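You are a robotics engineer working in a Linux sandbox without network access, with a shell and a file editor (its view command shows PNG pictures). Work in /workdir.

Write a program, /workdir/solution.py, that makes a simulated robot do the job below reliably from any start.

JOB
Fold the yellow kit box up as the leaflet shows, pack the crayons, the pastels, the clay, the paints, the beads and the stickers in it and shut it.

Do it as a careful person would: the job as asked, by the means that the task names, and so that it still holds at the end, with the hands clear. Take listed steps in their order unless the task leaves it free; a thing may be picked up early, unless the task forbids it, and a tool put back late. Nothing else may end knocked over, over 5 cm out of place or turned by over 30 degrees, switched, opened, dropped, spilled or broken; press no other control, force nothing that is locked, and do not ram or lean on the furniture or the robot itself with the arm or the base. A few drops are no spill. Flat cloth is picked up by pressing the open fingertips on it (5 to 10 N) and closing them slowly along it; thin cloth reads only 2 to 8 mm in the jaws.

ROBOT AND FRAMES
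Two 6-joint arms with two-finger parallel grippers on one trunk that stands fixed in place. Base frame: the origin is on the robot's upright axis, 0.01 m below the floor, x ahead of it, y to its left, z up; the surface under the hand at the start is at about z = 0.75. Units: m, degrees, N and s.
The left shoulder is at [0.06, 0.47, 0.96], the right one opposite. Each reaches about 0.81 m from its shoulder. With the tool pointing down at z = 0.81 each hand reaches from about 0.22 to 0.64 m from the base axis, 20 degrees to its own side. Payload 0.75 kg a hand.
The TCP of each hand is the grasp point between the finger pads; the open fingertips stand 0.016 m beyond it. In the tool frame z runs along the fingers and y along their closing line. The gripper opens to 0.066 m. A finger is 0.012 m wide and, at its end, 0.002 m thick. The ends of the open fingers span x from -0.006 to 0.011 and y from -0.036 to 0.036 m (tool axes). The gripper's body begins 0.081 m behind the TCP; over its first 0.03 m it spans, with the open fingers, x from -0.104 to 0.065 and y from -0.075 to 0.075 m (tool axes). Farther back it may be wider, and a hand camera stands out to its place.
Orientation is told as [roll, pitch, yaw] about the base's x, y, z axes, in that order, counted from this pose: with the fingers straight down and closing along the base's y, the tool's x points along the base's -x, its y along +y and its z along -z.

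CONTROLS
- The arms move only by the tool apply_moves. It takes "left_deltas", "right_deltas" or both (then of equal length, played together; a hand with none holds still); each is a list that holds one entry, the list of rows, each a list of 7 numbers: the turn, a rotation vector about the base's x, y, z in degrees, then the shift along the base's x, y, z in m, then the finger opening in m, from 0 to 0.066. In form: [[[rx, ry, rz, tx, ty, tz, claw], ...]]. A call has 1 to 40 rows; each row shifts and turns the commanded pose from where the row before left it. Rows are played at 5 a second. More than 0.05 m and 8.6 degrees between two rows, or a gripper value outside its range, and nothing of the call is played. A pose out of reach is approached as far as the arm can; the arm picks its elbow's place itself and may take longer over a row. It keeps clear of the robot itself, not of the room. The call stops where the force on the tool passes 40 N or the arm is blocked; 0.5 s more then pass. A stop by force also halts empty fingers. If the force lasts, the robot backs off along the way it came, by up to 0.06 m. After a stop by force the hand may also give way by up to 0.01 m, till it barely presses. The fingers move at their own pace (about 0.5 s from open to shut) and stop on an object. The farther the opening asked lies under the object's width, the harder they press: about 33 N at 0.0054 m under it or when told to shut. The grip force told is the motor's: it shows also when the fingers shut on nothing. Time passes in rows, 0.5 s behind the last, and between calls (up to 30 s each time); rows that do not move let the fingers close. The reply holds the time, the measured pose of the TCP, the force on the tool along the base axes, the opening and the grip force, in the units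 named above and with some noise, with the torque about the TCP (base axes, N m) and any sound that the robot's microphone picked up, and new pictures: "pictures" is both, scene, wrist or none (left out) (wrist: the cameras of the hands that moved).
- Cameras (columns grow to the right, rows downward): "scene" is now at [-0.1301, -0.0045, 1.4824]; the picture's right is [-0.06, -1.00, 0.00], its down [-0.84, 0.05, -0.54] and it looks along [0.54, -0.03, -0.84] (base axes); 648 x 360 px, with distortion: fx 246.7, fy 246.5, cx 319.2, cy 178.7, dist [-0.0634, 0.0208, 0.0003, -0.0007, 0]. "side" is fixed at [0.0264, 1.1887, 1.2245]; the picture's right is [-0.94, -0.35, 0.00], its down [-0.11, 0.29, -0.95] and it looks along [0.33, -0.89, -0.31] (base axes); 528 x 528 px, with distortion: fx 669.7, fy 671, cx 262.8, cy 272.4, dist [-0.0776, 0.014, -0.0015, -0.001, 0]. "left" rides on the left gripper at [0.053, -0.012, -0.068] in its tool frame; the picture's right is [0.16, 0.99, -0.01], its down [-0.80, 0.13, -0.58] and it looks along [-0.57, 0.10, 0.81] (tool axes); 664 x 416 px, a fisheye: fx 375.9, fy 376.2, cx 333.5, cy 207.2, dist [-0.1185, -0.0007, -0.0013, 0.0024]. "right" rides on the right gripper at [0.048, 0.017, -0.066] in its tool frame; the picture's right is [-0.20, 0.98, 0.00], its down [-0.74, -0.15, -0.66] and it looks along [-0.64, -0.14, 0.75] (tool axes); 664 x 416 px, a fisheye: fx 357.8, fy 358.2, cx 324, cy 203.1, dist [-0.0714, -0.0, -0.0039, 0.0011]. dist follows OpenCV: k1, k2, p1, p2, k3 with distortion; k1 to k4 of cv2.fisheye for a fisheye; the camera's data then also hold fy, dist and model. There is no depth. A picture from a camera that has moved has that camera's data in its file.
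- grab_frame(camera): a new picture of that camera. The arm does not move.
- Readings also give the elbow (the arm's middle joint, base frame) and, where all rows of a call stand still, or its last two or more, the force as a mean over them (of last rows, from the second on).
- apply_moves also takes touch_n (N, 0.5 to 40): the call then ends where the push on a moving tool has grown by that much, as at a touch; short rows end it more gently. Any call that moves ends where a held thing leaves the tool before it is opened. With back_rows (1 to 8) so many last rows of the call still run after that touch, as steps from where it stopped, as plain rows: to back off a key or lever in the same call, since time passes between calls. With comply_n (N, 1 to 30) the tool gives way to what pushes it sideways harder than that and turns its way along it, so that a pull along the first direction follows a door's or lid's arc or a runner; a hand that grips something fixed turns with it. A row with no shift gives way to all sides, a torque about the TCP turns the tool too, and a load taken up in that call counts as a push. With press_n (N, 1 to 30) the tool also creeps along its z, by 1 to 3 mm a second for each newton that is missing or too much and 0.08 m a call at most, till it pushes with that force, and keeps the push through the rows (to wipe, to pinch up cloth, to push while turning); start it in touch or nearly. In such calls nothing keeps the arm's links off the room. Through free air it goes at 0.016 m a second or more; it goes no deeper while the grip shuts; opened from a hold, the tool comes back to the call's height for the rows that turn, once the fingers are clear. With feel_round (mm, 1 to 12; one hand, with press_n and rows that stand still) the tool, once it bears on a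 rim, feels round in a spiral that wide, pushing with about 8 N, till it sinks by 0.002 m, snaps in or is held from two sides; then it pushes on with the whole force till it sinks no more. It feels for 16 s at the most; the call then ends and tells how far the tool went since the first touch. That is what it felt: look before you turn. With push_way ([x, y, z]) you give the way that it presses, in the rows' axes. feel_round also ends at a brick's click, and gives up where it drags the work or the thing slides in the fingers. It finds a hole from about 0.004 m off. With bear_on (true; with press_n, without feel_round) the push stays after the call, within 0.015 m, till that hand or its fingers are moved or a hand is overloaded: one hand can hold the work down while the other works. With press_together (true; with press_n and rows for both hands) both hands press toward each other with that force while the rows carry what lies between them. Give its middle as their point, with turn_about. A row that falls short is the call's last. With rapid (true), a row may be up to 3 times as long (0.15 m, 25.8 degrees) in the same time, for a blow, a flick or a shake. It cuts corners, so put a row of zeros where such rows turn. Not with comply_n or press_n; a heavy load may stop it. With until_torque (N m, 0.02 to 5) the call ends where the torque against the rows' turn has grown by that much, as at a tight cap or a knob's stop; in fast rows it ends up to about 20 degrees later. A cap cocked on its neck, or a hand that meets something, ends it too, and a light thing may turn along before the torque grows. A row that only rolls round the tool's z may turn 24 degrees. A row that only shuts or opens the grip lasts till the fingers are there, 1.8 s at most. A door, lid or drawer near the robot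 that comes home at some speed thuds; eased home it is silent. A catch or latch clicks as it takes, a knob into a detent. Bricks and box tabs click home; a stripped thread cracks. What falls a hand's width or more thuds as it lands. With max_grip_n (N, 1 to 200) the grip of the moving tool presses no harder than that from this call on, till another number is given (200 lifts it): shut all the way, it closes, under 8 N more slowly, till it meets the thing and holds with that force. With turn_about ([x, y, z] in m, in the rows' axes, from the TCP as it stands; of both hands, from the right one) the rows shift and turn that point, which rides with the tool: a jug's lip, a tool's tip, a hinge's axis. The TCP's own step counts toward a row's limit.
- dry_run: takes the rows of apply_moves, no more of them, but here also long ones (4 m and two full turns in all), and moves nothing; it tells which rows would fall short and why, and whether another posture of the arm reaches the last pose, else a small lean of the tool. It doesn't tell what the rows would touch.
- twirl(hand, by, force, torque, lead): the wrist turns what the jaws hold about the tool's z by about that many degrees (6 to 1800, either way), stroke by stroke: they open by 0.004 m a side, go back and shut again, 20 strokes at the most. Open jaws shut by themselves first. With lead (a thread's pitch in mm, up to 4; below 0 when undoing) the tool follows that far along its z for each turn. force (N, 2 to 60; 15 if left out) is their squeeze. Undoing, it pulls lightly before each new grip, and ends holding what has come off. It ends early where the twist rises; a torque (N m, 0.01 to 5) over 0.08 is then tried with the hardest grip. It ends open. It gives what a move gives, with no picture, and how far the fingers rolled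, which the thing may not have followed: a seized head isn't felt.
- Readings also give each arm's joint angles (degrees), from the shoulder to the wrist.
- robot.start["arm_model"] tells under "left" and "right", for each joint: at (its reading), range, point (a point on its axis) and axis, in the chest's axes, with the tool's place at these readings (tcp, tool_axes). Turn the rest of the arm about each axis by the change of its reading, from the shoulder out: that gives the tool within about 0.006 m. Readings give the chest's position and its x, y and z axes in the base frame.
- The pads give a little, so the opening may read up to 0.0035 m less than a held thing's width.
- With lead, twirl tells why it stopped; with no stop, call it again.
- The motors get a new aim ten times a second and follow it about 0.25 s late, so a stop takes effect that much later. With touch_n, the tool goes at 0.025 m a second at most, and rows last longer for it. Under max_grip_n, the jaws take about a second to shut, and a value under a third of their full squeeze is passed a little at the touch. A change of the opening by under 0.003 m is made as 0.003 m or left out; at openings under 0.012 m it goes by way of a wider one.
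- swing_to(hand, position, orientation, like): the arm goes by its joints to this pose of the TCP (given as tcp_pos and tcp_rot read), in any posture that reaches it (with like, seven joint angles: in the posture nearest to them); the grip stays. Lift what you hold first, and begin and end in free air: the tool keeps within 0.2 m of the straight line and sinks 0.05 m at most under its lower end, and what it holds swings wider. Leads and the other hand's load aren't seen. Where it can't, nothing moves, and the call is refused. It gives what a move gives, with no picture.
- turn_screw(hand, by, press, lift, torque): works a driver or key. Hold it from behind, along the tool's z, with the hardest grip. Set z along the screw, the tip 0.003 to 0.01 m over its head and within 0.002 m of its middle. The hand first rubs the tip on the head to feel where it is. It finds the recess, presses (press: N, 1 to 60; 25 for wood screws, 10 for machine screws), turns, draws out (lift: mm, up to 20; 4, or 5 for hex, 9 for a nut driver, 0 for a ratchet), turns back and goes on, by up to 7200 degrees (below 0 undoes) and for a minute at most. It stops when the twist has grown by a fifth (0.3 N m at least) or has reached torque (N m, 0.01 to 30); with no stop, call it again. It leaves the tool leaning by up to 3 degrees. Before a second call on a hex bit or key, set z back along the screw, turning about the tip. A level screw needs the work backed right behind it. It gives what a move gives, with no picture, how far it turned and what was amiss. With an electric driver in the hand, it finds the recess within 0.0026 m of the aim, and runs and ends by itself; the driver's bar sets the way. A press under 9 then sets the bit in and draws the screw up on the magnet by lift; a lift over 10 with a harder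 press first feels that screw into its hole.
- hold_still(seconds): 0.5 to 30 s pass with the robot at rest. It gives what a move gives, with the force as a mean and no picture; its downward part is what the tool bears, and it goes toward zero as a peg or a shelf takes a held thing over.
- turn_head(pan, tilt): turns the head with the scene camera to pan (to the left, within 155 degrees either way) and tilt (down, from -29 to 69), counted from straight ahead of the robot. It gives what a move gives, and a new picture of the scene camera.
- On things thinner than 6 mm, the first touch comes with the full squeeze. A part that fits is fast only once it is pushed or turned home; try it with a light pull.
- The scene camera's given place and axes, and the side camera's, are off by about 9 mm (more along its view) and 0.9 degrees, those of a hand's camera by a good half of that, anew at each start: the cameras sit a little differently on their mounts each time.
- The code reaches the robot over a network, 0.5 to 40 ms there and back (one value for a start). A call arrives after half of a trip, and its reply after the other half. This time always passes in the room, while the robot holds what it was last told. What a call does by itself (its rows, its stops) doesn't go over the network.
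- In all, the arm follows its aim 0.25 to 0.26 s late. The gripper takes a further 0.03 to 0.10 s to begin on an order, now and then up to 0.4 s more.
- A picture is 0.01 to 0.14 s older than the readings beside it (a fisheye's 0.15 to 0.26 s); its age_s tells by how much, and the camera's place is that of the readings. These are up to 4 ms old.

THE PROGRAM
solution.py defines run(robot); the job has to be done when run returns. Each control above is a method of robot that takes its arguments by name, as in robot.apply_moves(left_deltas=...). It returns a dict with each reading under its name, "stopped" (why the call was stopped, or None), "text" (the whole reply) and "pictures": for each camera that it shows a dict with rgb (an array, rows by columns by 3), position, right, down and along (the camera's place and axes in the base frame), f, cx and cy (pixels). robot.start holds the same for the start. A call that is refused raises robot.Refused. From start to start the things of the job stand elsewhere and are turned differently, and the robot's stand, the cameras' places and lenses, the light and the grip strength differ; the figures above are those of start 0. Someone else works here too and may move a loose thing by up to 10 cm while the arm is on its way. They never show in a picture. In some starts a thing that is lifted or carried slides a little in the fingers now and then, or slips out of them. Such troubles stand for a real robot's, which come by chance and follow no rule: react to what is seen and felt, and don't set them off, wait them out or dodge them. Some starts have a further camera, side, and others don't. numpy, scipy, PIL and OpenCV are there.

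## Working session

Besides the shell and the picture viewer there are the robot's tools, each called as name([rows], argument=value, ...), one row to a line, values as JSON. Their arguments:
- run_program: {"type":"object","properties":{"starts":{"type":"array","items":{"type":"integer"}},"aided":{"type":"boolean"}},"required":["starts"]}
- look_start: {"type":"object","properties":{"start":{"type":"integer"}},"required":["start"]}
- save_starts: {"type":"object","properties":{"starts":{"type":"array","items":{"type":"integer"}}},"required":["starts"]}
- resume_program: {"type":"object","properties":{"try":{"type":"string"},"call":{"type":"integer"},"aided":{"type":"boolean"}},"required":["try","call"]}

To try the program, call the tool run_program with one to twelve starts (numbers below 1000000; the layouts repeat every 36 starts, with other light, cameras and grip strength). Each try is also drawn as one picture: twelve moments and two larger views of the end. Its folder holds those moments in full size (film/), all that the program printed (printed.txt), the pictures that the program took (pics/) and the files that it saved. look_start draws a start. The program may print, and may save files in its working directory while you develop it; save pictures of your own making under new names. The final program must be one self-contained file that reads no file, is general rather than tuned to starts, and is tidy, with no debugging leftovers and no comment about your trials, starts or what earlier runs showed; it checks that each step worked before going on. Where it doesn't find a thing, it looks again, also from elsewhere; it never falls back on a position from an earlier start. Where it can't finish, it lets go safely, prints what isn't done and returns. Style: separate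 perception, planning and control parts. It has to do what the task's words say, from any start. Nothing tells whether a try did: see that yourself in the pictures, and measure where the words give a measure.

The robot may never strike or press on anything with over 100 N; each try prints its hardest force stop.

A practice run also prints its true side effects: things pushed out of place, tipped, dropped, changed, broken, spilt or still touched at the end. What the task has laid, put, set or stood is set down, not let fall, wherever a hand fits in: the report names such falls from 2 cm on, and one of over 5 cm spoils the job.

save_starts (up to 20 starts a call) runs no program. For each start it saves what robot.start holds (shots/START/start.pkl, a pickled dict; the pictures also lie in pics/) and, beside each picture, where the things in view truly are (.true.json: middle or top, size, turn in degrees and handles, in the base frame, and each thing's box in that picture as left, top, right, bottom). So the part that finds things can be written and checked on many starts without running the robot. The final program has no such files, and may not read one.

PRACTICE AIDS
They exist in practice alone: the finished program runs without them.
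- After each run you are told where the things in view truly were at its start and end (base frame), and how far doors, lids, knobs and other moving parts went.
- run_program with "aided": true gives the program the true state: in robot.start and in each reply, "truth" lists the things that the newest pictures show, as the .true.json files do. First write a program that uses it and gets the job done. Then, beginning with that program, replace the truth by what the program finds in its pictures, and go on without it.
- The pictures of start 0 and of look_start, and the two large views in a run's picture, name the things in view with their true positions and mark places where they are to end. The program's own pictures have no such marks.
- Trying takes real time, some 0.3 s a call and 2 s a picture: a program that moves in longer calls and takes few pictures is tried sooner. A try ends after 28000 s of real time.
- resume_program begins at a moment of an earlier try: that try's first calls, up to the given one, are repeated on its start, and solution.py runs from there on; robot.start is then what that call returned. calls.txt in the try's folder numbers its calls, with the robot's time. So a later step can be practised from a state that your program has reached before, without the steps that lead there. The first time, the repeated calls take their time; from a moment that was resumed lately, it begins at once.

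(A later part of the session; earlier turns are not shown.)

```bash
cd /workdir && cat src/55_strokes.py src/57_steps.py
```

```text
# ======================================================================================
# Planning: the strokes. Angles that are chosen among are in degrees.
# ======================================================================================
CREASE_TORQUE = (0, 14, 28, 70), (0.1, 1.2, 1.3, 0.75)  # degrees of bend, N m for each metre of crease
HOLD_FORCE = -19 * Z
EAR_FORCE = 0.7
HOVER, LANDING = 0.075, 0.003
FLIPS = (1, -1)


def tool_axes(pointing, closing):
    along = unit(pointing)
    across = unit(closing - along * (along @ closing))
    return np.stack([cross(across, along), across, along], 1)


def leaning(world, hand, point, lean, bearing, spin=0):
    """Tool axes in the box's frame, leaning toward the hand's shoulder or `bearing` degrees off that way."""
    home = transform(inverse(world.box), world.kinematics[hand].shoulder) - point
    toward = rotation(Z * bearing * DEG) @ unit(home * [1, 1, 0])
    axes = tool_axes(-Z * np.cos(lean * DEG) - toward * np.sin(lean * DEG), cross(toward, Z))
    return axes @ rotation(Z * spin * DEG)


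def tip_lift(axes):
    """How far the middle of a leaning fingertip is above its lowest corner."""
    return 0.0049 * abs(axes[2, 0])


def waypoint(world, point, axes, width, pace=MEDIUM, force=np.zeros(3), lever=0.0, angles=None, heading=None):
    """A waypoint from a pose and a force in the box's frame; the force acts `lever` along the closing line."""
    box = world.box
    tip, force = box @ pose(point, axes), box[:3, :3] @ force
    return Waypoint(tip, width, pace, np.r_[force, cross(lever * tip[:3, 1], force)], angles, heading)


def viewing(world, hand, target, distance, lean, bearing, spin):
    """The hand's camera looks past the fingers at a point."""
    axes = leaning(world, hand, target, lean, bearing, spin)
    eye = pose(axes=axes) @ inverse(TIP) @ world.mounts[hand]
    return {"approach": [waypoint(world, target - transform(eye, distance * unit((0, -0.15, 1))), axes, OPEN, FAST)]}


def holding(world, hand, x, y, lean, bearing, spin):
    """Both fingertips press the flat card onto the table."""
    axes = leaning(world, hand, (x, y, 0), lean, bearing, spin)
    pressing = waypoint(world, (x, y, CARD + tip_lift(axes)), axes, OPEN, SLOW, HOLD_FORCE)
    return {"approach": [raised(pressing, HOVER), raised(pressing, 0.008)],
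            "land": [pressing._replace(load=0.4 * pressing.load)],
            "hold": [pressing],
            "leave": [raised(pressing, 0), raised(pressing, HOVER)]}


class Crease:
    """Places the open hand across a level crease. Points are (outward, up) from the crease."""

    def __init__(self, world, name, along, lean, flip):
        panel = PANELS[name]
        self.world, self.axis, self.outward, self.flip = world, panel.axis, cross(Z, panel.axis), flip
        self.origin = panel.pivot + along * np.abs(panel.axis)
        self.upright = tool_axes(-Z * np.cos(lean * DEG) - np.abs(panel.axis) * np.sin(lean * DEG), flip * self.outward)

    def vector(self, pair):
        return pair[0] * self.outward + pair[1] * Z

    def edge(self, name):
        """How far outward a flat panel ends."""
        outline = PANELS[name].outline - self.origin
        corners = np.c_[outline @ self.axis, outline @ self.outward]
        return max(a[1] + (b[1] - a[1]) * a[0] / (a[0] - b[0])
                   for a, b in zip(corners, np.roll(corners, -1, 0)) if a[0] * b[0] <= 0 and a[0] != b[0])

    def place(self, finger, point, tilt, width=OPEN, bearer=0, **more):
        """The tip of the outer (+1) or inner (-1) finger at a point, the hand tilted outward."""
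        axes = rotation(-self.axis * tilt * DEG) @ self.upright
        middle = self.origin + self.vector(point) - finger * self.flip * axes[:, 1] * width / 2
        return waypoint(self.world, middle + tip_lift(axes) * Z, axes, width, lever=bearer * self.flip * width / 2, **more)

    def push(self, edge, direction, tilt, force=0.0, squeeze=0.0, gap=0.0, overlap=0.011, **more):
        """The outer finger behind a panel that ends at `edge` and runs at the angle `direction`.

        `force` acts across the panel and `squeeze` along it.
        """
        face, normal = max(direction, (84.5 - tilt) * DEG), polar(direction + np.pi / 2)
        point = edge - CARD / 2 * normal - overlap * polar(face) - gap * polar(face + np.pi / 2)
        point[1] = max(point[1], -MM)
        return self.place(1, point, tilt, bearer=1, force=self.vector(force * normal - squeeze * polar(direction)), **more)

    def prying(self, length, tilt, jog):
        """The outer finger slides along the table to a cut edge and jogs it up, to get under it the next time."""
        def at(gap, height, down, push, **more):
            return self.place(1, (length + gap, height - MM), tilt, bearer=1, pace=SLOW, force=self.vector((-push, -down)), **more)

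        heading = self.world.box[:3, :3] @ self.vector((-0.4, 1))
        return {"approach": [raised(at(0.007, 0, 0, 0), height) for height in (HOVER, 0.008)],
                "land": [at(0.007, 0, 5, 0)],
                "wedge": [at(0.007, 0.001, 0, 0), at(0.0035, 0.001, 0, 0), at(0.0035, 0, 0, 0), at(0.0035, 0, 4, 0), at(0.002, 0, 4, 3)]
                + [at(0, 0, down, 6, heading=heading) for down in np.linspace(4, 1, 9)],
                "jog": [at(0, jog, -0.5, 6, heading=heading)],
                "back": [at(0, jog, 0, 1.5), at(0.007, jog, 0, 0), at(0.007, jog, 0, 0), at(0.007, 0.001, 0, 0)]}


def crease_length(name):
    return np.ptp(PANELS[name].outline @ PANELS[name].axis)


def steps(start, end, size):
    return np.linspace(start, end, max(2, int(np.ceil(abs(end - start) / size)) + 1))


def flap_folding(world, hand, name, bend, press, along, lean, flip, last_tilt, first_tilt=11):
    """Pries a flap off the table if it is flat, and folds it over to the angle `bend`."""
    crease = Crease(world, name, along, lean, flip)
    length, start = crease.edge(name), max(world.angles[name], 0)

    def at(angle, loaded=False, press=0.0, gap=0.0):
        turned = (angle - start) / DEG
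        force = loaded * np.interp(turned, *CREASE_TORQUE) * crease_length(name) / length
        squeeze = loaded * np.interp(angle / DEG, (18, 55), (6, 0))
        overlap = min(length * np.sin(start) + np.interp(turned, (30, 70), (0.0015, 0.011)), 0.011)
        return crease.push(length * polar(angle), angle, np.interp(angle / DEG, (40, 120), (first_tilt, last_tilt)),
                           force + press, squeeze, gap, overlap, pace=SLOW if turned < 40 else MEDIUM, angles={name: angle})

    if start < 15 * DEG:
        stroke = crease.prying(length, first_tilt, 3.5 * MM)
    else:
        stroke = {"approach": [raised(at(start, gap=0.008), 0.05), at(start, gap=0.008)]}
    rest = 0.55 * bend
    stroke["lift"] = [at(start + angle * DEG, True) for angle in (0, 7, 14, 21, 28)]
    stroke["fold"] = [at(angle, True) for angle in steps(start + 36 * DEG, bend, 11 * DEG)] + [at(bend, True, press)]
    stroke["unload"] = [at(angle) for angle in steps(bend, rest, 20 * DEG)] + [at(rest, gap=0.006)]
    stroke["leave"] = [raised(stroke["unload"][-1], 0.04)]
    return stroke


def shifted(start, shift):
    return start._replace(tip=pose(shift) @ start.tip)


def raised(start, height):
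    return shifted(start, height * Z)._replace(pace=FAST, load=NO_LOAD)


def ear_folding(world, hand, name, bend, lean, bearing, flip):
    """One finger sweeps an ear inward to the angle `bend`; it pushes low so as not to tip the side wall."""
    panel, width = PANELS[name], 0.04
    aim = np.sign(panel.pivot) * (0.108, EAR_CREASE + 0.046, 0)
    pointing = leaning(world, hand, panel.pivot, lean, bearing)[:, 2]
    tipping = []

    def at(angle, push=0.0, gap=0.0):
        frame, facing = (panel_frames({**world.angles, name: each})[name] for each in (angle, np.clip(angle, 0, 80 * DEG)))
        axes = tool_axes(pointing, -flip * facing[:3, 2])
        finger = aim + (FINGER_EDGES * [1, flip, 1]) @ axes.T @ frame[:3, :3]
        finger = finger[within(panel.outline, finger)]
        contact = finger[np.argmax(finger[:, 2])]
        tipping.append(np.cos(angle) * (contact[2] - finger[:4, 2].max()))
        point = transform(frame, aim - (contact[2] + gap) * Z) - flip * axes[:, 1] * width / 2
        return waypoint(world, point, axes, width, force=push * frame[:3, 2], angles={name: angle})

    start, rest = world.angles[name], 0.55 * bend
    stroke = {"approach": [raised(at(start, gap=0.016), 0.06), at(start, gap=0.012)],
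              "fold": [at(angle, EAR_FORCE) for angle in steps(start, bend, 15 * DEG)],
              "unload": [at(angle) for angle in steps(bend, rest, 20 * DEG)] + [at(rest, gap=0.008)],
              "leave": [raised(at(rest, gap=0.008), 0.06)]}
    return stroke if max(tipping) < 3 * MM else None


def dragging(world, hand, motion, name, along, lean, flip):
    """Takes a standing side wall between the fingers and slides the box by `motion`."""
    angle = world.angles[name]
    around = Crease(world, name, along, lean, flip).place(0, 0.03 * polar(angle), 90 - angle / DEG, 0.045)
    shares = (blend(world.box, motion @ world.box, share) @ inverse(world.box) for share in np.linspace(0, 1, 6))
    way = [around._replace(tip=pose(MM * Z) @ share @ around.tip, width=0) for share in shares]
    return {"approach": [raised(around, 0.05), around], "grip": way[:1], "drag": way[1:],
            "release": [way[-1]._replace(width=0.03)], "leave": [raised(way[-1]._replace(width=0.03), 0.05)]}


def front_chain(wall, curl):
    """With the front wall at one angle and the two creases above it sharing another: angles, edge, direction."""
    angles = {"front wall": wall, "wall top": curl / 2, "inner wall": curl / 2}
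    edge = WALL * polar(wall) + 0.007 * polar(wall + curl / 2) + 0.0465 * polar(wall + curl)
    return angles, edge, wall + curl


def front_raising(world, hand, along, lean, flip, last_tilt, first_tilt=12):
    """Pries up the end of the front flaps, stands the front wall up and curls the inner wall over."""
    crease = Crease(world, "front wall", along, lean, flip)

    def at(wall, curl, force=0.0, gap=0.0):
        angles, edge, direction = front_chain(wall * DEG, curl * DEG)
        squeeze = np.interp(wall + curl, (18, 50), (4.5, 0)) if force else 0
        return crease.push(edge, direction, np.interp(wall + curl, (50, 180), (first_tilt, last_tilt)), force, squeeze, gap,
                           np.interp(wall + curl, (30, 70), (0.003, 0.012)), pace=SLOW if force else MEDIUM, angles=angles)

    stroke = crease.prying(crease.edge("inner wall"), first_tilt, 0.01)
    stroke["lift"] = [at(*state) for state in ((0, 0, 0.2), (3, 3, 0.5), (7, 7, 1.1), (12, 11, 2), (18, 13, 2.3))]
    stroke["fold"] = [at(*state) for state in ((22, 25, 2), (27, 38, 2), (35, 48, 2), (47, 52, 2), (60, 54, 2), (70, 57, 2.5),
                                               (76, 65, 3), (77, 78, 3), (78, 92, 3), (80, 106, 3), (82, 118, 3), (83, 130, 3))]
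    stroke["unload"] = [at(*state) for state in ((80, 115), (72, 100), (58, 88), (42, 72))] + [at(42, 72, gap=0.008)]
    stroke["leave"] = [raised(stroke["unload"][-1], 0.03)]
    return stroke


def front_locking(world, hand, lean, flip, tilt):
    """The inner finger rolls the inner wall down over the ears; the fingers then squeeze its tabs home."""
    crease = Crease(world, "front wall", 0, lean, flip)

    def at(wall, curl, width, force=0.0, gap=0.0):
        angles, edge, direction = front_chain(wall * DEG, curl * DEG)
        normal = polar(direction + np.pi / 2)
        point = edge - 0.014 * polar(direction) - (CARD / 2 + gap) * normal
        return crease.place(-1, point, np.interp(wall + curl, (150, 240), (tilt, 0)), width,
                            force=crease.vector(force * normal), pace=SLOW, angles=angles)

    wall, curl = world.angles["front wall"] / DEG, (world.angles["wall top"] + world.angles["inner wall"]) / DEG
    path = [(wall + share * (90 - wall), curl + share * (max(curl, 100) - curl)) for share in np.linspace(0, 1, 5)]
    def astride(outward, up, width, down=0):
        return crease.place(0, (outward, up), 0, width, force=-down * Z, angles=front_chain(np.pi / 2, np.pi)[0])

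    return {"approach": [raised(at(wall, curl, OPEN, gap=0.012), 0.02), at(wall, curl, OPEN, gap=0.012)],
            "fold": [at(*state, OPEN, 1.0) for state in path] + [at(90, angle, OPEN, 3) for angle in (115, 130, 145)],
            "close": [at(90, 150, 0.034, 2), astride(-0.0065, 0.018, 0.02)._replace(pace=SLOW)],
            "squeeze": [astride(-0.0035, 0.018, 0)],
            "drag": [astride(-0.0035, 0.015, 0, 7), astride(-0.0035, 0.013, 0, 14)],
            "home": [astride(-0.0035, 0.011, 0, 20)],
            "reopen": [astride(-0.0035, 0.012, 0), astride(-0.0035, 0.012, 0.02), astride(-0.0035, 0.018, 0.02)],
            "leave": [astride(-0.0035, 0.018, 0.04), raised(astride(-0.0035, 0.018, 0.04), 0.06)]}


def wall_holding(world, hand, along, lean, flip):
    """Grips the locked front wall from aside, out of the lid's way, and bears down on it."""
    around = Crease(world, "front wall", along, lean, flip).place(0, (-0.0035, 0.026), -3, 0.04)
    gripping = around._replace(width=0)
    return {"approach": [raised(around, 0.05), around], "grip": [gripping],
            "hold": [gripping._replace(load=np.r_[-10 * Z, 0, 0, 0])],
            "leave": [gripping, around, shifted(around, -0.07 * around.tip[:3, 2])]}


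def lid_lifting(world, hand, name, pitch, flip):
    """Takes a wing and swings lid and back wall up together, far enough for a finger to get behind them."""
    wing, start = world.angles[name], world.angles["back wall"]
    flat = Crease(world, name, 0.035, pitch, flip).place(0, 0.024 * polar(wing), 90 - wing / DEG, 0.036)

    def at(angle, width, force=0.0):
        frame = world.box @ panel_frames({**world.angles, "back wall": angle})["lid"]
        return Waypoint(frame @ inverse(world.box) @ flat.tip, width, MEDIUM, np.r_[force * frame[:3, 2], 0, 0, 0], {"back wall": angle})

    bend = 55 * DEG
    rest = 0.56 * bend
    return {"approach": [raised(at(start, 0.036), 0.05), at(start, 0.036)], "grip": [at(start, 0)],
            "fold": [at(angle, 0, 1.3) for angle in steps(start, bend, 10 * DEG)[1:]],
            "unload": [at(angle, 0) for angle in steps(bend, rest, 10 * DEG)],
            "leave": [at(rest, 0.036)] * 3 + [raised(at(rest, 0.036), 0.06)]}


def lid_shutting(world, hand, along, lean, flip, last_tilt):
    """One finger gets behind the raised lid, swings the back wall up and the lid over, and presses it home."""
    crease = Crease(world, "back wall", along, lean, flip)
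    first_wall, first_lid = world.angles["back wall"] / DEG, world.angles["lid"] / DEG
    start = first_wall + first_lid

    def at(turn, force=0.0, gap=0.0, short=0.0):
        wall = min(first_wall + max((turn - start) / 2, turn - start - 10), 88) * DEG
        return crease.push(WALL * polar(wall) + 0.1746 * polar(turn * DEG), turn * DEG, np.interp(turn, (70, 150), (50, last_tilt)),
                           force, gap=gap, overlap=np.interp(turn, (110, 160), (0.035, 0.02)) - short,
                           width=np.interp(turn, (120, 150), (OPEN, 0.035)), pace=SLOW if turn > 155 else MEDIUM,
                           angles={"back wall": wall, "lid": turn * DEG - wall})

    outside = at(start, gap=0.02, short=0.055)
    return {"approach": [raised(outside, 0.02), outside, at(start, gap=0.02)],
            "fold": [at(turn, 1.3) for turn in steps(start, 150, 10)],
            "shut": [at(turn, 1.5) for turn in (158, 166, 173, 180)],
            "press": [at(180, 15)],
            "leave": [at(180), raised(at(180), 0.05)]}


# ======================================================================================
# Planning: the steps, and where the box has to stand for them
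# ======================================================================================
LEANS = (-40, -30, -20, -10, 0, 10, 20, 30, 40)
HOLD_SPOTS = {"floor": (-0.06, -0.02, 0.02, 0.06), "lid": (0.17, 0.2, 0.26), "front": (-0.04, -0.01), "back": (0.06, 0.17)}
Step = namedtuple("Step", "hands make choices touched spot")
EASY = 3.0  # a cost at which moving the box is not worth while


def family(name):
    """A panel, its parent and all that hangs on it."""
    members = [name]
    for child in HINGES:
        if PANELS[child].parent in members:
            members.append(child)
    return members + [PANELS[name].parent]


def side_step(name):
    choices = dict(along=(-0.07, -0.04, -0.01, 0.01, 0.04, 0.07), lean=LEANS, flip=FLIPS, last_tilt=(0, 20))
    return Step(HANDS, partial(flap_folding, name=name, bend=148 * DEG, press=7), choices, family(name), "floor")


def ear_step(name, bend):
    hand, spot = ("left", "back") if "front" in name else ("right", "front")
    choices = dict(lean=(0, 10, 20, 30), bearing=(-75, -50, -25, 0, 25, 50, 75), flip=FLIPS)
    touched = family(name) + ["floor", "front wall", "wall top", "inner wall", "back wall", "lid"]
    return Step([hand], partial(ear_folding, name=name, bend=bend), choices, touched, spot)


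def lid_part_step(name, bend):
    along = (-0.05, -0.025, 0, 0.025, 0.05) if name == "lid flap" else (-0.025, 0, 0.025, 0.05)
    choices = dict(along=along, lean=LEANS, flip=FLIPS, last_tilt=(-20, 0, 20))
    return Step(["right"], partial(flap_folding, name=name, bend=bend, press=3), choices, family("lid"), "lid")


def front_step():
    choices = dict(along=(-0.025, 0, 0.025), lean=LEANS, flip=FLIPS, last_tilt=(0, 20))
    return Step(["left"], front_raising, choices, family("front wall"), "floor")


def lock_step():
    choices = dict(lean=LEANS, flip=FLIPS, tilt=(-10, 0, 10))
    return Step(["left"], front_locking, choices, family("front wall") + ["left front ear", "right front ear"], "floor")


def lift_step():
    choices = dict(name=("left lid wing", "right lid wing"), pitch=(15, 25, 35, 45), flip=FLIPS)
    return Step(["right"], lid_lifting, choices, NAMES, "wall")


def lid_step():
    choices = dict(along=(-0.02, 0, 0.02, 0.04), lean=LEANS, flip=FLIPS, last_tilt=(20, 32, 44))
    return Step(["right"], lid_shutting, choices, NAMES, "wall")


def holds(world, hand, spot):
    if spot == "wall":
        return Options(world, hand, wall_holding, dict(along=(0.04, 0.055), lean=(30, 42, 54), flip=FLIPS), NAMES)
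    flat = [name for name, frame in panel_frames(world.angles).items() if frame[2, 2] > 0.99]
    choices = dict(x=(-0.04, 0.0, 0.04), y=HOLD_SPOTS[spot], lean=(15, 28, 38), bearing=(-50, -25, 0, 25, 50), spin=(0, 180))
    return Options(world, hand, holding, choices, flat)


def pairings(world, steps):
    """The options of the working and of the holding hand for each of some steps of one kind."""
    holders = {hand: holds(world, other(hand), steps[0].spot) for hand in steps[0].hands}
    return [(Options(world, hand, step.make, step.choices, step.touched), holders[hand]) for step in steps for hand in step.hands]


def placements(world):
    """Motions that slide the box to another place on the table without touching the leaflet or the robot, and their costs."""
    room, box = Room(world), world.box
    names, frames, halves = (each[len(PANELS):] for each in (room.names, room.frames({}), room.halves))
    packs = np.array([name in PACKS for name in names])
    rim = transform(inverse(box), world.edge_points()[::4])
    for dx, dy, turn in itertools.product(np.linspace(-0.125, 0.125, 11), np.linspace(-0.16, 0.16, 9), np.linspace(-40, 40, 9)):
        goal = pose(box[:3, 3] + (dx, dy, 0), rotation(Z * turn * DEG) @ box[:3, :3])
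        if goal[0, 0] < -0.7 and within(world.table_outline, transform(goal, PANELS["floor"].outline), -0.01).all():
            sweep = np.array([transform(blend(box, goal, share), rim) for share in np.linspace(0, 1, 7)])
            gaps = solid_gaps(np.pad(sweep, ((0, 0), (0, 0), (0, 1))), frames, halves).min(2)
            if np.all(gaps[:, ~packs] > np.minimum(gaps[0, ~packs] - MM, 0.012)):
                travel = np.linalg.norm(sweep[-1] - sweep[0], axis=1).max()
                yield travel * (4 + 25 * np.mean(gaps[1:, packs] < 0.005, 0).sum()), goal @ inverse(box)


def plan_drag(world, motion):
    standing = [name for name in ("left side", "right side") if world.angles[name] > 65 * DEG]
    choices = dict(name=standing, along=(-0.05, 0, 0.05), lean=(-35, -18, 0, 18, 35), flip=FLIPS)
    plans = [plan for hand in HANDS for plan in Options(world, hand, partial(dragging, motion=motion), choices, NAMES + list(PACKS)).plans()]
    return min(plans, key=lambda plan: plan.cost, default=None)


def better_placement(world, rough_cost, full_cost, least):
    """The drag to a place of the box at which a step costs less than `least`, the drag included, or None."""
    best, tried = None, 0
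    for bound, cost, motion in sorted(((cost + rough_cost(motion), cost, motion) for cost, motion in placements(world)),
                                      key=lambda entry: entry[0]):
        tried += 1
        if bound + 0.02 * tried >= least:
            break
        cost += full_cost(motion)
        drag = cost < least and plan_drag(world, motion)
        if drag and cost + 0.3 * drag.cost < least:
            best, least = drag, cost + 0.3 * drag.cost
    return best


def reach_cost(pairs, motion):
    return min(sum(options.reach(motion)[1].min(initial=np.inf) for options in pair) for pair in pairs)
```

```bash
cd /workdir && cat src/60_control.py src/65_watch.py src/70_job.py
```

```text
# ======================================================================================
# Control
# ======================================================================================
Row = namedtuple("Row", "q width load heading", defaults=(None,))


class Servo:
    """Leads one soft arm's command by its sag and its friction, so that the joints arrive where they should."""

    def __init__(self, kinematics, reply):
        self.kinematics = kinematics
        self.read(reply)
        self.target = Row(self.q, OPEN, NO_LOAD)
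        self.lean, self.bias = np.zeros(6), np.zeros(6)
        self.command = kinematics.forward(self.aim(self.q) + START_LEAD)

    def read(self, reply):
        self.q = self.kinematics.read_joints(reply)
        self.width = reply[self.kinematics.hand + "_width"]

    def aim(self, q):
        load = self.kinematics.gravity_load(q)
        return q - SAG_PER_LOAD * load + self.lean * (FRICTION + FRICTION_PER_LOAD * np.abs(load)) + self.bias

    def loaded(self, row):
        return row.q + self.kinematics.deflection(row.q, row.load)

    def advance(self, row):
        """The robot's row of seven numbers that leads on to this target."""
        loaded = self.loaded(row)
        if row.heading is None:
            change = (loaded - self.loaded(self.target)) / (0.04 * DEG) + (loaded - row.q) / (0.5 * DEG)
        else:
            change = 0.25 * np.sign(self.kinematics.solve(pose(MM * row.heading) @ self.kinematics.forward(row.q), row.q) - row.q)
        self.lean = np.clip(self.lean + change, -1, 1)
        self.bias *= np.exp(-np.abs(row.q - self.target.q)[:5].max() / (40 * DEG))
        command = self.kinematics.forward(self.aim(loaded))
        turn = rotation_vector(command[:3, :3] @ self.command[:3, :3].T) / DEG
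        deltas = np.r_[turn, command[:3, 3] - self.command[:3, 3], row.width]
        self.target, self.command = row, command
        return deltas

    def push(self):
        """The force with which the fingertips push, from how far the joints lag behind their aims."""
        compliance = np.stack([self.kinematics.deflection(self.q, axis) for axis in np.eye(6)[:3]], 1)
        return np.linalg.lstsq(compliance, self.loaded(self.target) - self.q, rcond=None)[0]

    def correct(self):
        """Learns from where the joints came to rest in free air."""
        error = self.target.q - self.q
        off = np.abs(error) > DEG * np.array([0.08, 0.08, 0.12, 0.2, 0.2, 0.5])
        self.bias += np.clip(error, -DEG, DEG) * off * np.where(error * self.lean > 0, 0.8, 0.3)
        self.lean = np.sign(error) * off

    def recover(self):
        """After a stop the robot has put its command back to where the arm stands."""
        self.target = Row(self.q, self.target.width, NO_LOAD)
        self.lean, self.bias = np.zeros(6), np.zeros(6)
        self.command = self.kinematics.forward(self.aim(self.q))


class Arms:
    """Moves the fingertips of both hands along true paths and takes pictures."""

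    def __init__(self, robot, world):
        self.robot, self.world = robot, world
        self.servos = {hand: Servo(world.kinematics[hand], robot.start) for hand in HANDS}
        self.offsets, self.clicks = dict.fromkeys(HANDS, 0 * Z), 0

    def tip(self, hand):
        return self.world.tip(hand, self.servos[hand].q)

    def target(self, hand):
        return self.world.tip(hand, self.servos[hand].target.q)

    def miss(self, hand):
        return self.tip(hand)[:3, 3] - self.target(hand)[:3, 3]

    def lower_finger(self, hand):
        tip, width = self.tip(hand), self.servos[hand].width
        return tip[:3, 3] - np.sign(tip[2, 1]) * tip[:3, 1] * width / 2

    def views(self, reply):
        joints = {hand: servo.q for hand, servo in self.servos.items()}
        widths = {hand: servo.width for hand, servo in self.servos.items()}
        return [View(camera, picture, joints, widths) for camera, picture in reply["pictures"].items()
                if camera != "side"]

    def look(self, *cameras):
        return [view for camera in cameras for view in self.views(self.robot.grab_frame(camera=camera))]

    def play(self, rows, rest=0, **options):
        """Plays equally long lists of rows, one for each hand that moves."""
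        deltas = np.array([[self.servos[hand].advance(row) for row in part + part[-1:] * rest]
                           for hand, part in rows.items()])
        size = np.maximum(np.linalg.norm(deltas[..., :3], axis=2) / 8.5, np.linalg.norm(deltas[..., 3:6], axis=2) / 0.049)
        pieces = np.maximum(np.ceil(size.max(0)), 1).astype(int)
        deltas[..., :6] /= pieces[None, :, None]
        deltas = np.round(np.repeat(deltas, pieces, 1), 9)
        for first in range(0, deltas.shape[1], 40):
            lists = {hand + "_deltas": [part[first:first + 40].tolist()] for hand, part in zip(rows, deltas)}
            reply = self.robot.apply_moves(**lists, **options)
            for servo in self.servos.values():
                servo.read(reply)
            self.clicks += reply["text"].count("click")
            if reply["stopped"]:
                for servo in self.servos.values():
                    servo.recover()
                raise (Slip if "left the tool" in reply["stopped"] else Failure)(reply["stopped"])
        return reply

    def move(self, paths, rest=0, **options):
        """Follows straight lines through waypoints; the hands reach their n-th waypoints together."""
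        rows = {hand: [self.servos[hand].target] for hand in paths}
        for leg in zip(*([shifted(goal, self.offsets[hand]) for goal in path] for hand, path in paths.items())):
            starts = [self.world.tip(hand, rows[hand][-1].q) for hand in paths]
            count = 1
            for start, goal in zip(starts, leg):
                distance, angle = separation(start, goal.tip)
                count = max(count, int(np.ceil(max(distance / goal.pace, angle / min(7 * DEG, 8 * goal.pace)) - 0.2)))
            for hand, start, goal in zip(paths, starts, leg):
                before = rows[hand][-1]
                for share in np.arange(1, count + 1) / count:
                    q = self.world.joints_for(hand, blend(start, goal.tip, share), rows[hand][-1].q)
                    if q[2] < KINK + DEG or np.any(q < JOINT_RANGE[0]) or np.any(q > JOINT_RANGE[1]):
                        raise Failure(f"the {hand} hand cannot reach its way")
                    rows[hand].append(Row(q, before.width + share * (goal.width - before.width),
                                          before.load + share * (goal.load - before.load), goal.heading))
        return self.play({hand: part[1:] for hand, part in rows.items()}, rest, **options)

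    def land(self, goals):
        """Lets the hands sink under their waypoints' loads till they bear; later moves keep to the height found."""
        self.offsets.update({hand: self.offsets[hand] * [1, 1, 0] + LANDING * Z for hand in goals})
        for _ in range(8):
            self.move({hand: [goal] for hand, goal in goals.items()}, rest=1)
            for hand in goals:
                self.offsets[hand] = self.offsets[hand] + self.miss(hand) * Z
            goals = {hand: goal for hand, goal in goals.items() if abs(self.miss(hand)[2]) > 0.5 * MM}
            if not goals:
                return

    def swing(self, goals, rest=0):
        """Moves by the joints through free air; `goals` holds joint angles and an opening for a hand."""
        self.offsets.update(dict.fromkeys(goals, 0 * Z))
        before = {hand: self.servos[hand].target[:2] for hand in HANDS}
        rows = {hand: [] for hand in HANDS}
        for station in Room(self.world).route(before, goals):
            count = 0
            for hand in HANDS:
                tips = [self.world.tip(hand, q) for q in np.linspace(before[hand][0], station[hand][0], 9)]
                distance, angle = 8 * np.max([separation(a, b) for a, b in zip(tips, tips[1:])], 0)
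                count = max(count, int(np.ceil(max(distance / 0.042, angle / (8 * DEG), 1e-3))))
            for hand in HANDS:
                rows[hand] += [Row(q, station[hand][1], NO_LOAD)
                               for q in np.linspace(before[hand][0], station[hand][0], count + 1)[1:]]
            before = station
        self.play({hand: part for hand, part in rows.items()
                   if hand in goals or np.ptp([row.q for row in part], axis=0).max() > 1e-6}, rest)

    def settle(self, *hands, within=1.5 * MM):
        """Works off what is left of the hands' errors in free air."""
        for _ in range(4):
            off = [hand for hand in hands if np.linalg.norm(self.miss(hand)) > within]
            if not off:
                return
            for hand in off:
                self.servos[hand].correct()
            self.play({hand: [self.servos[hand].target] for hand in off}, rest=1)


# ======================================================================================
# Control: looking
# ======================================================================================
CALIBRATION_VIEWS = 7


class Watcher:
    """Takes the cameras to where they see what is needed and keeps the world up to date."""

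    def __init__(self, arms):
        self.arms, self.world, self.robot = arms, arms.world, arms.robot

    def overview(self, pan=0):
        self.arms.swing({hand: (PARKED[hand], OPEN) for hand in HANDS})
        return self.arms.views(self.robot.turn_head(pan=pan, tilt=52))[0]

    def note_things(self, view):
        self.world.things.update(find_packs(view, self.world, PACKS))
        leaflet = find_leaflet(view, self.world.eye(view), self.world.table)
        if leaflet:
            self.world.things["leaflet"] = leaflet

    def calibration_postures(self, hand):
        """Postures as unlike each other as can be, from all of which the hand sees the flat blank."""
        targets = {"left": (-0.08, 0.03), "right": (0.05, 0.22)}[hand]
        choices = dict(target=[y * Y for y in targets], distance=(0.22, 0.3), lean=(10, 25, 40),
                       bearing=range(-120, 121, 40), spin=range(-150, 151, 60))
        tips = np.array([plan.stroke["approach"][0].tip for plan in Options(self.world, hand, viewing, choices, margin=0.04).plans()
                         if plan.cost < 1.8])
        options = self.world.joints_for(hand, tips[(tips @ self.world.mounts[hand])[:, 2, 2] < -0.65])
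        chosen = [options[0]]
        while len(chosen) < CALIBRATION_VIEWS:
            chosen.append(options[np.argmax(cdist(options, chosen, "seuclidean", V=options.var(0)).min(1))])
        return sorted(chosen, key=lambda q: q[5])

    def calibrate(self):
        world = self.world
        for view in self.arms.views(self.robot.start):
            if view.camera in HANDS:
                given = inverse(world.kinematics[view.camera].read_tcp(self.robot.start)) @ view.given_pose
                world.mounts[view.camera] = fit_mount(view, given)
        for pan in (0, 25, -25):
            scene = self.overview(pan)
            score, x, y, yaw = search_blank(scene, scene.given_pose)
            if score > 0.5:
                break
        else:
            raise Failure("the flat box is not to be seen")
        world.state[world.slots["box"]] = 0, 0, yaw, x, y, TABLE_GUESS
        self.note_things(scene)
        views = [scene]
        for hand in HANDS:
            for q in self.calibration_postures(hand):
                self.arms.swing({other(hand): (PARKED[other(hand)], OPEN), hand: (q, OPEN)}, rest=3)
                views += self.arms.look(hand)
        guesses = [align_to_blank(view, inverse(world.box) @ world.eye(view)) for view in views]
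        agreeing = world.refine(views, match_outline, (4, 4, 4, 8, 5, 3, 3), guesses)
        R.say('agreeing', agreeing)
        world.table_outline = find_table(scene, world.eye(scene), world.table)
        self.note_things(scene)


# ======================================================================================
# The job
# ======================================================================================
SETTING_TIME = 6  # seconds for which a crease is held so that it keeps its share of the bend
KEPT_SHARE = 0.595
OVERSHOOT = 11 * MM  # a pushing finger that gets this far beyond its aim has lost the card


class Job:
    def __init__(self, arms):
        self.arms, self.world, self.robot = arms, arms.world, arms.robot

    def make_room(self, *steps):
        """Plans a step; slides the box first if the hands cannot do it well where it stands."""
        for drags_left in (3, 2, 1, 0):
            pairs = pairings(self.world, steps)
            team = best_team(self.world, pairs)
            drag = team.cost > EASY and drags_left and better_placement(
                self.world, partial(reach_cost, pairs), lambda motion: best_team(self.world, pairs, motion).cost, team.cost - 0.5)
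            if not drag:
                break
            self.drag(drag)
        if team is NO_TEAM:
            raise Failure("there is no room for both hands")
        return team[1:]

    def drag(self, plan):
        self.begin(plan)
        with suppress(Slip):
            self.play("grip", plan, max_grip_n=25, rest=4)
            self.play("drag", plan, rest=1)
        self.world.move_box(plan.make.keywords["motion"])
        self.play("release", plan, max_grip_n=200)
        self.play("leave", plan)

    def play(self, phase, *plans, **options):
        paths = {plan.hand: plan.stroke[phase] for plan in plans if phase in plan.stroke}
        return paths and self.arms.move(paths, **options)

    def begin(self, *plans):
        firsts = {plan.hand: plan.stroke["approach"][0] for plan in plans}
        self.arms.swing({hand: (self.world.joints_for(hand, first.tip), first.width) for hand, first in firsts.items()})
        self.play("approach", *plans, rest=1)
        self.arms.settle(plans[0].hand)

    def hold_down(self, worker, holder):
        """The holding hand presses the box down and leans against the push that is to come."""
        pushes = [point.load * [1, 1, 0, 0, 0, 0] for phase in worker.stroke.values() for point in phase]
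        hold = holder.stroke["hold"][0]
        self.arms.land({plan.hand: plan.stroke["land"][0] for plan in (worker, holder) if "land" in plan.stroke})
        self.play("grip", holder, rest=3)
        self.arms.move({holder.hand: [hold, hold._replace(load=hold.load - 0.5 * max(pushes, key=np.linalg.norm))]})

    def pry(self, worker):
        """Gets the outer finger under a flat flap's edge and lifts it; tells whether the flap came along."""
        arms, hand, jog = self.arms, worker.hand, worker.stroke["jog"][0]
        inward, table = unit(jog.load[:3] * [1, 1, 0]), arms.lower_finger(hand)[2]
        wanted = jog.tip[2, 3] - worker.stroke["land"][0].tip[2, 3]
        self.play("wedge", worker)
        R.say('wedge %.1f in %.1f' % ((arms.lower_finger(hand)[2] - table) / MM, arms.miss(hand) @ inward / MM))
        if arms.miss(hand) @ inward > OVERSHOOT:
            return False
        for _ in range(4):
            arms.move({hand: [jog]}, rest=1)
            rise = arms.lower_finger(hand)[2] - table
            R.say('rise %.1f in %.1f' % (rise / MM, arms.miss(hand) @ inward / MM))
            if rise > 0.65 * wanted:
                break
            jog = shifted(jog, (wanted - rise) * Z)
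        if arms.miss(hand) @ inward < OVERSHOOT:
            arms.offsets[hand] = arms.offsets[hand] + np.clip(arms.miss(hand) @ inward, -5 * MM, 5 * MM) * inward
        for phase in ("back", "wedge", "lift"):
            self.play(phase, worker)
        return arms.miss(hand) @ inward < OVERSHOOT

    def fold(self, step):
        worker, holder = self.make_room(step)
        self.begin(worker, holder)
        self.hold_down(worker, holder)
        if "wedge" in worker.stroke:
            for _ in range(4):
                if self.pry(worker):
                    break
                self.arms.move({worker.hand: [raised(worker.stroke["lift"][-1], 0.005), raised(worker.stroke["land"][0], 0.02)]})
                self.arms.land({worker.hand: worker.stroke["land"][0]})
        else:
            self.play("grip", worker, rest=3)
            self.play("lift", worker)
        self.play("fold", worker)
        self.robot.hold_still(seconds=SETTING_TIME)
        self.play("unload", worker)
        self.play("leave", worker)
        self.play("leave", holder)

    def fold_side(self, side):
        self.fold(side_step(side + " side"))
        self.world.expect({side + " side": 87 * DEG, **{f"{side} {end} ear": -14 * DEG for end in ("front", "back")}})

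    def fold_ear(self, name, bend):
        self.fold(ear_step(name, bend))
        self.world.expect({name: KEPT_SHARE * bend})

    def raise_front(self):
        self.fold(front_step())
        self.world.expect(front_chain(52 * DEG, 83 * DEG)[0])

    def lock_front(self):
        worker, holder = self.make_room(lock_step())
        self.begin(worker, holder)
        self.hold_down(worker, holder)
        self.play("fold", worker)
        clicks = self.arms.clicks
        for _ in range(4):
            for phase, grip in (("close", 30), ("squeeze", 30), ("squeeze", 10), ("drag", 10), ("home", 20), ("reopen", 20)):
                with suppress(Slip):
                    self.play(phase, worker, max_grip_n=grip, rest=7)
            if self.arms.clicks > clicks:
                break
        self.play("leave", worker, max_grip_n=200)
        self.play("leave", holder)
        self.world.expect({**front_chain(np.pi / 2, np.pi)[0], **{f"{side} {part}": np.pi / 2 for side in HANDS for part in ("side", "front ear")}})

    def fold_lid_part(self, name, bend):
        self.fold(lid_part_step(name, bend))
        self.world.expect({name: KEPT_SHARE * bend})
```

```bash
cd /workdir && cat src/devwrap.py src/e7.py src/e13.py build.py s.sh last.sh
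```

```text
import pickle, time, base64, traceback
np.set_printoptions(precision=1, suppress=True, linewidth=200)
class Recorder:
    """dev only: logs every call and checkpoints"""
    def __init__(s, robot, n0=0):
        s.r = robot; s.start = robot.start; s.Refused = robot.Refused; s.n = n0; s.log = []; s.marks = {}; s.ctx = None; s.truth = robot.start.get('truth'); s.lines = []
        s.rec('start', {}, robot.start)
    def rec(s, name, kw, res):
        e = {k: v for k, v in res.items() if k not in ('pictures', 'text')}
        e['pictures'] = {c: {k: v for k, v in p.items() if k != 'rgb'} for c, p in res.get('pictures', {}).items()}
        e['extra'] = [l for l in res['text'].split('\n') if not l.startswith(('left', 'right', 'chest', 'head', 'time', 'taken'))]
        e.update(n=s.n, call=name, kw=kw)
        if e['extra']: s.say('   !', e['extra'])
        if s.ctx:
            a = s.ctx; e['state'] = a.world.state.copy(); e['mounts'] = dict(a.world.mounts)
            e['servo'] = {h: dict(q=v.q, w=v.width, target=tuple(v.target), lean=v.lean.copy(), bias=v.bias.copy(), command=v.command) for h, v in a.servos.items()}
        if res.get('truth'): s.truth = res['truth']
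        if 'time_s' in res: s.last = res
        s.log.append(e)
    def say(s, *a): s.lines.append(f'[{s.n}] ' + ' '.join(map(str, a)))
    def __getattr__(s, name):
        def f(**kw):
            res = getattr(s.r, name)(**kw); s.n += 1; s.rec(name, kw, res); return res
        return f
    def mark(s, name, extra=None):
        a = s.ctx
        s.marks[name] = pickle.loads(pickle.dumps(dict(n=s.n, extra=extra, world=(a.world.state, a.world.covariance, a.world.mounts), things={k: tuple(v) for k, v in a.world.things.items()}, offset=s.__dict__.get('offset'), outline=a.world.table_outline,
            servo={h: dict(q=v.q, width=v.width, target=tuple(v.target), lean=v.lean, bias=v.bias, command=v.command) for h, v in a.servos.items()})))
        s.say('== mark', name, 't', s.last['time_s'] if 'last' in s.__dict__ else '')
    def save(s):
        pickle.dump(dict(log=s.log, marks=s.marks), open('log.pkl', 'wb')); open('say.txt', 'w').write('\n'.join(s.lines) + '\n')
def restore(robot, M):
    rec = Recorder(robot, M.get('n', 0)); w = World({h: Kinematics(h) for h in HANDS})
    if 'world' in M: w.state, w.covariance, w.mounts = M['world']
    w.things = {k: Solid(*v) for k, v in M.get('things', {}).items()}; rec.offset = M.get('offset'); w.table_outline = M.get('outline', w.table_outline)
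    if 'servo' in M:
        a = Arms.__new__(Arms); a.robot, a.world, a.servos, a.offsets, a.clicks = rec, w, {}, dict.fromkeys(HANDS, 0 * Z), 0
        for h, d in M['servo'].items():
            v = Servo.__new__(Servo); v.__dict__.update(d, kinematics=w.kinematics[h], target=Row(*d['target'])); a.servos[h] = v
    else: a = Arms(rec, w)
    rec.ctx = a
    global R; R = rec
    return a
def tell(tag, *hands):
    a = R.ctx; B = inverse(a.world.box)
    for h in hands:
        R.say(tag, h[0], 'at', transform(B, a.tip(h)[:3, 3]) / MM, 'miss', B[:3, :3] @ a.miss(h) / MM, 'push', B[:3, :3] @ a.servos[h].push(), 'F', np.round(B[:3, :3] @ R.last[h + '_wrist_force']).astype(int), 'w %.0f' % (a.servos[h].width / MM))
def short(n): return ''.join(x[0] for x in n.replace('yellow kit box ', '').split())
def snap(tag, *cams):
    for c in cams: R.grab_frame(camera=c)
    if R.truth:
        b = [t for t in R.truth if t['name'] == 'yellow kit box']
        R.say(tag, 'TRUE', *[(t['centre'], t['yaw'], t['tilt']) for t in b], ' '.join(sorted('%s=%.1f' % (short(t['name']), t['now']) for t in R.truth if abs(t.get('now', 0)) > .5 and not (short(t['name']) in ('fw', 'iw', 'wt', 'lfe', 'rfe', 'ls', 'rs') and R.ctx.world.angles['lid flap'] > 1))))
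def run(robot):
    a = restore(robot, pickle.loads(base64.b64decode(SAVED)))
    try: experiment(a, a.world)
    except Exception: R.say(traceback.format_exc()[-900:])
    finally: R.save()
def tool(w, p, pointing, closing, off=0):
    z = unit(pointing); y = unit(np.array(closing) - z * (z @ closing))
    return w.box @ pose(np.array(p) * MM - y * off, np.stack([np.cross(y, z), y, z], 1))
def lean(d, a): return -Z * np.cos(a * DEG) - unit(d) * np.sin(a * DEG)
def now(n): return ([x['now'] for x in R.truth if x['name'].endswith(n)] + [np.nan])[0]
def spy(job, pics=()):
    play, begin = job.play, job.begin
    def wrapped(phase, W, *more, **kw):
        r = play(phase, W, *more, **kw)
        if phase in pics and phase in W.stroke: tell(phase, W.hand); snap(phase, W.hand)
        return r
    def begun(*plans):
        R.say('plan', *['%s %.2f %s' % (p.hand[0], p.cost, [v for k, v in p.make.keywords.items() if k not in ('motion', 'bend', 'press')]) for p in plans]); return begin(*plans)
    def dragged(p, drag=job.drag):
        drag(p); b = job.world.part('box'); sync('dragged', 'left', 'right'); d = job.world.part('box') - b; R.say('drag error', d[3:5] / MM, '%.1f' % (d[2] / DEG))
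    job.play, job.begin, job.drag = wrapped, begun, dragged
    return job
def true_pose(T, angles):
    F = panel_frames(angles); A = []; B = []
    for t in T:
        n = t['name'].replace('yellow kit box ', '')
        if n == 'yellow kit box': A.append((0, 0)); B.append(t['centre'][:2])
        if n in HINGES: A.append(transform(F[n], PANELS[n].pivot)[:2]); B.append(t['pivot'][:2])
    A = np.array(A); B = np.array(B); a = A - A.mean(0); b = B - B.mean(0)
    M = pose(axes=rotation(Z * np.arctan2((a[:, 0] * b[:, 1] - a[:, 1] * b[:, 0]).sum(), (a * b).sum()))); M[:2, 3] = B.mean(0) - M[:2, :2] @ A.mean(0)
    return M
def sync(tag, *cams):
    """dev only: box pose and hinges from the truth; OFFSET = my frame from true frame"""
    w = R.ctx.world; T = []
    for c in cams: R.grab_frame(camera=c); T += [t for t in R.truth if t['name'] not in [u['name'] for u in T]]
    R.truth = T; snap(tag)
    if 'MOCK' in globals(): return
    w.expect({t['name'][15:]: t['now'] * DEG for t in T if 'now' in t})
    B = R.offset @ true_pose(T, w.angles)
    w.state[w.slots['box'][2:5]] = np.arctan2(B[1, 0], B[0, 0]), B[0, 3], B[1, 3]
def calibrated(a):
    Watcher(a).calibrate(); w = a.world; R.offset = w.box @ inverse(pose(w.table * Z) @ true_pose(R.start['truth'], {})); R.mark('cal')
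    T = {t['name']: t for t in R.start['truth']}
    R.say('table %.4f' % w.table, 'leaflet' in w.things, *[(transform(inverse(R.offset), w.things[n].pose[:3, 3]) - T[n]['centre'])[:2] / MM if n in w.things and n in T else n for n in PACKS])
def experiment(a, w):
    j = spy(Job(a), ('lift', 'fold'))
    S = [('cal', lambda: calibrated(a), 'lid', -9), ('s1', lambda: j.fold_side('left'), 'left side', 60), ('s2', lambda: j.fold_side('right'), 'right side', 60),
         ('e1', lambda: j.fold_ear('left front ear', 135 * DEG), 'left front ear', 50), ('e2', lambda: j.fold_ear('right front ear', 135 * DEG), 'right front ear', 50),
         ('f1', j.raise_front, 'front wall', 30), ('f2', j.lock_front, 'front wall', 80),
         ('b1', lambda: j.fold_ear('left back ear', 150 * DEG), 'left back ear', 50), ('b2', lambda: j.fold_ear('right back ear', 150 * DEG), 'right back ear', 50),
         ('w1', lambda: j.fold_lid_part('left lid wing', 162 * DEG), 'left lid wing', 50), ('w2', lambda: j.fold_lid_part('right lid wing', 162 * DEG), 'right lid wing', 50),
         ('w3', lambda: j.fold_lid_part('lid flap', 162 * DEG), 'lid flap', 50)]
    done = pickle.loads(base64.b64decode(SAVED)).get('name'); k = [s[0] for s in S].index(done) + 1 if done else 0
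    for tag, f, n, least in S[k:]:
        f(); sync(tag, 'left', 'right'); R.mark(tag)
        if w.angles[n] < least * DEG: break
    snap('end', 'scene')
def experiment(a, w):
    j = spy(Job(a), ('fold',))
    j.fold(lift_step()); w.expect({'back wall': 32 * DEG}); sync('l1', 'left', 'right'); R.mark('l1')
    W, H = j.make_room(lid_step()); j.begin(W, H); j.hold_down(W, H)
    F = W.stroke['fold']
    for k in range(0, len(F), 3): a.move({'right': F[k:k + 3]}); tell('f', 'right'); snap('', 'right')
    j.play('leave', H)
    for p in W.stroke['shut'] + W.stroke['press']: a.move({'right': [p]}, rest=2); tell('s', 'right'); snap('', 'right')
    R.mark('l2'); R.hold_still(seconds=6); j.play('leave', W); R.hold_still(seconds=3); sync('end', 'left', 'right', 'scene')
import sys,glob,pickle,base64
# build.py exp.py [calN | run mark]
src=''.join(open(f).read() for f in sorted(glob.glob('src/[0-9]*.py')))
if len(sys.argv)>1:
    M={}
    if len(sys.argv)==3: M=dict(world=pickle.load(open(sys.argv[2]+'.pkl','rb')))
    if len(sys.argv)==4:
        f=glob.glob(f'runs/{sys.argv[2]}*/log.pkl')[0]; M=dict(pickle.load(open(f,'rb'))['marks'][sys.argv[3]],name=sys.argv[3]); print('resume',f.split('/')[1],'call',M['n'])
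    i=sys.argv[2][3:] if len(sys.argv)==3 else f.split('/')[1].split('start')[1] if len(sys.argv)==4 else ''
    if M.get('offset') is None and glob.glob(f'off{i}.pkl'): M['offset']=pickle.load(open(f'off{i}.pkl','rb'))
    src+='\n\nSAVED=%r\n'%base64.b64encode(pickle.dumps(M)).decode()+open('src/devwrap.py').read()+open('src/'+sys.argv[1]).read()
compile(src,'s','exec'); open('solution.py','w').write(src.rstrip()+'\n')
# sh s.sh [from-line]: say.txt of the newest run(s), short
n=$(ls runs | tail -1 | cut -c1-3); for d in runs/${n}_*; do echo "## $d"; tail -n +${1:-1} $d/say.txt | sed 's/TRUE ([^)]*)//' | grep -v '^ *[~^]*$\|^  File\|^    ' | cut -c1-${2:-150}; done
# last.sh [cols scale]: say.txt + montage of the newest run
d=$(ls -d runs/* | tail -1); echo $d; cat $d/say.txt; python3 mont.py v/m.png ${1:-3} ${2:-0.7} $(ls $d/pics/*.png | grep -v /000_ | tail -${3:-12})
```

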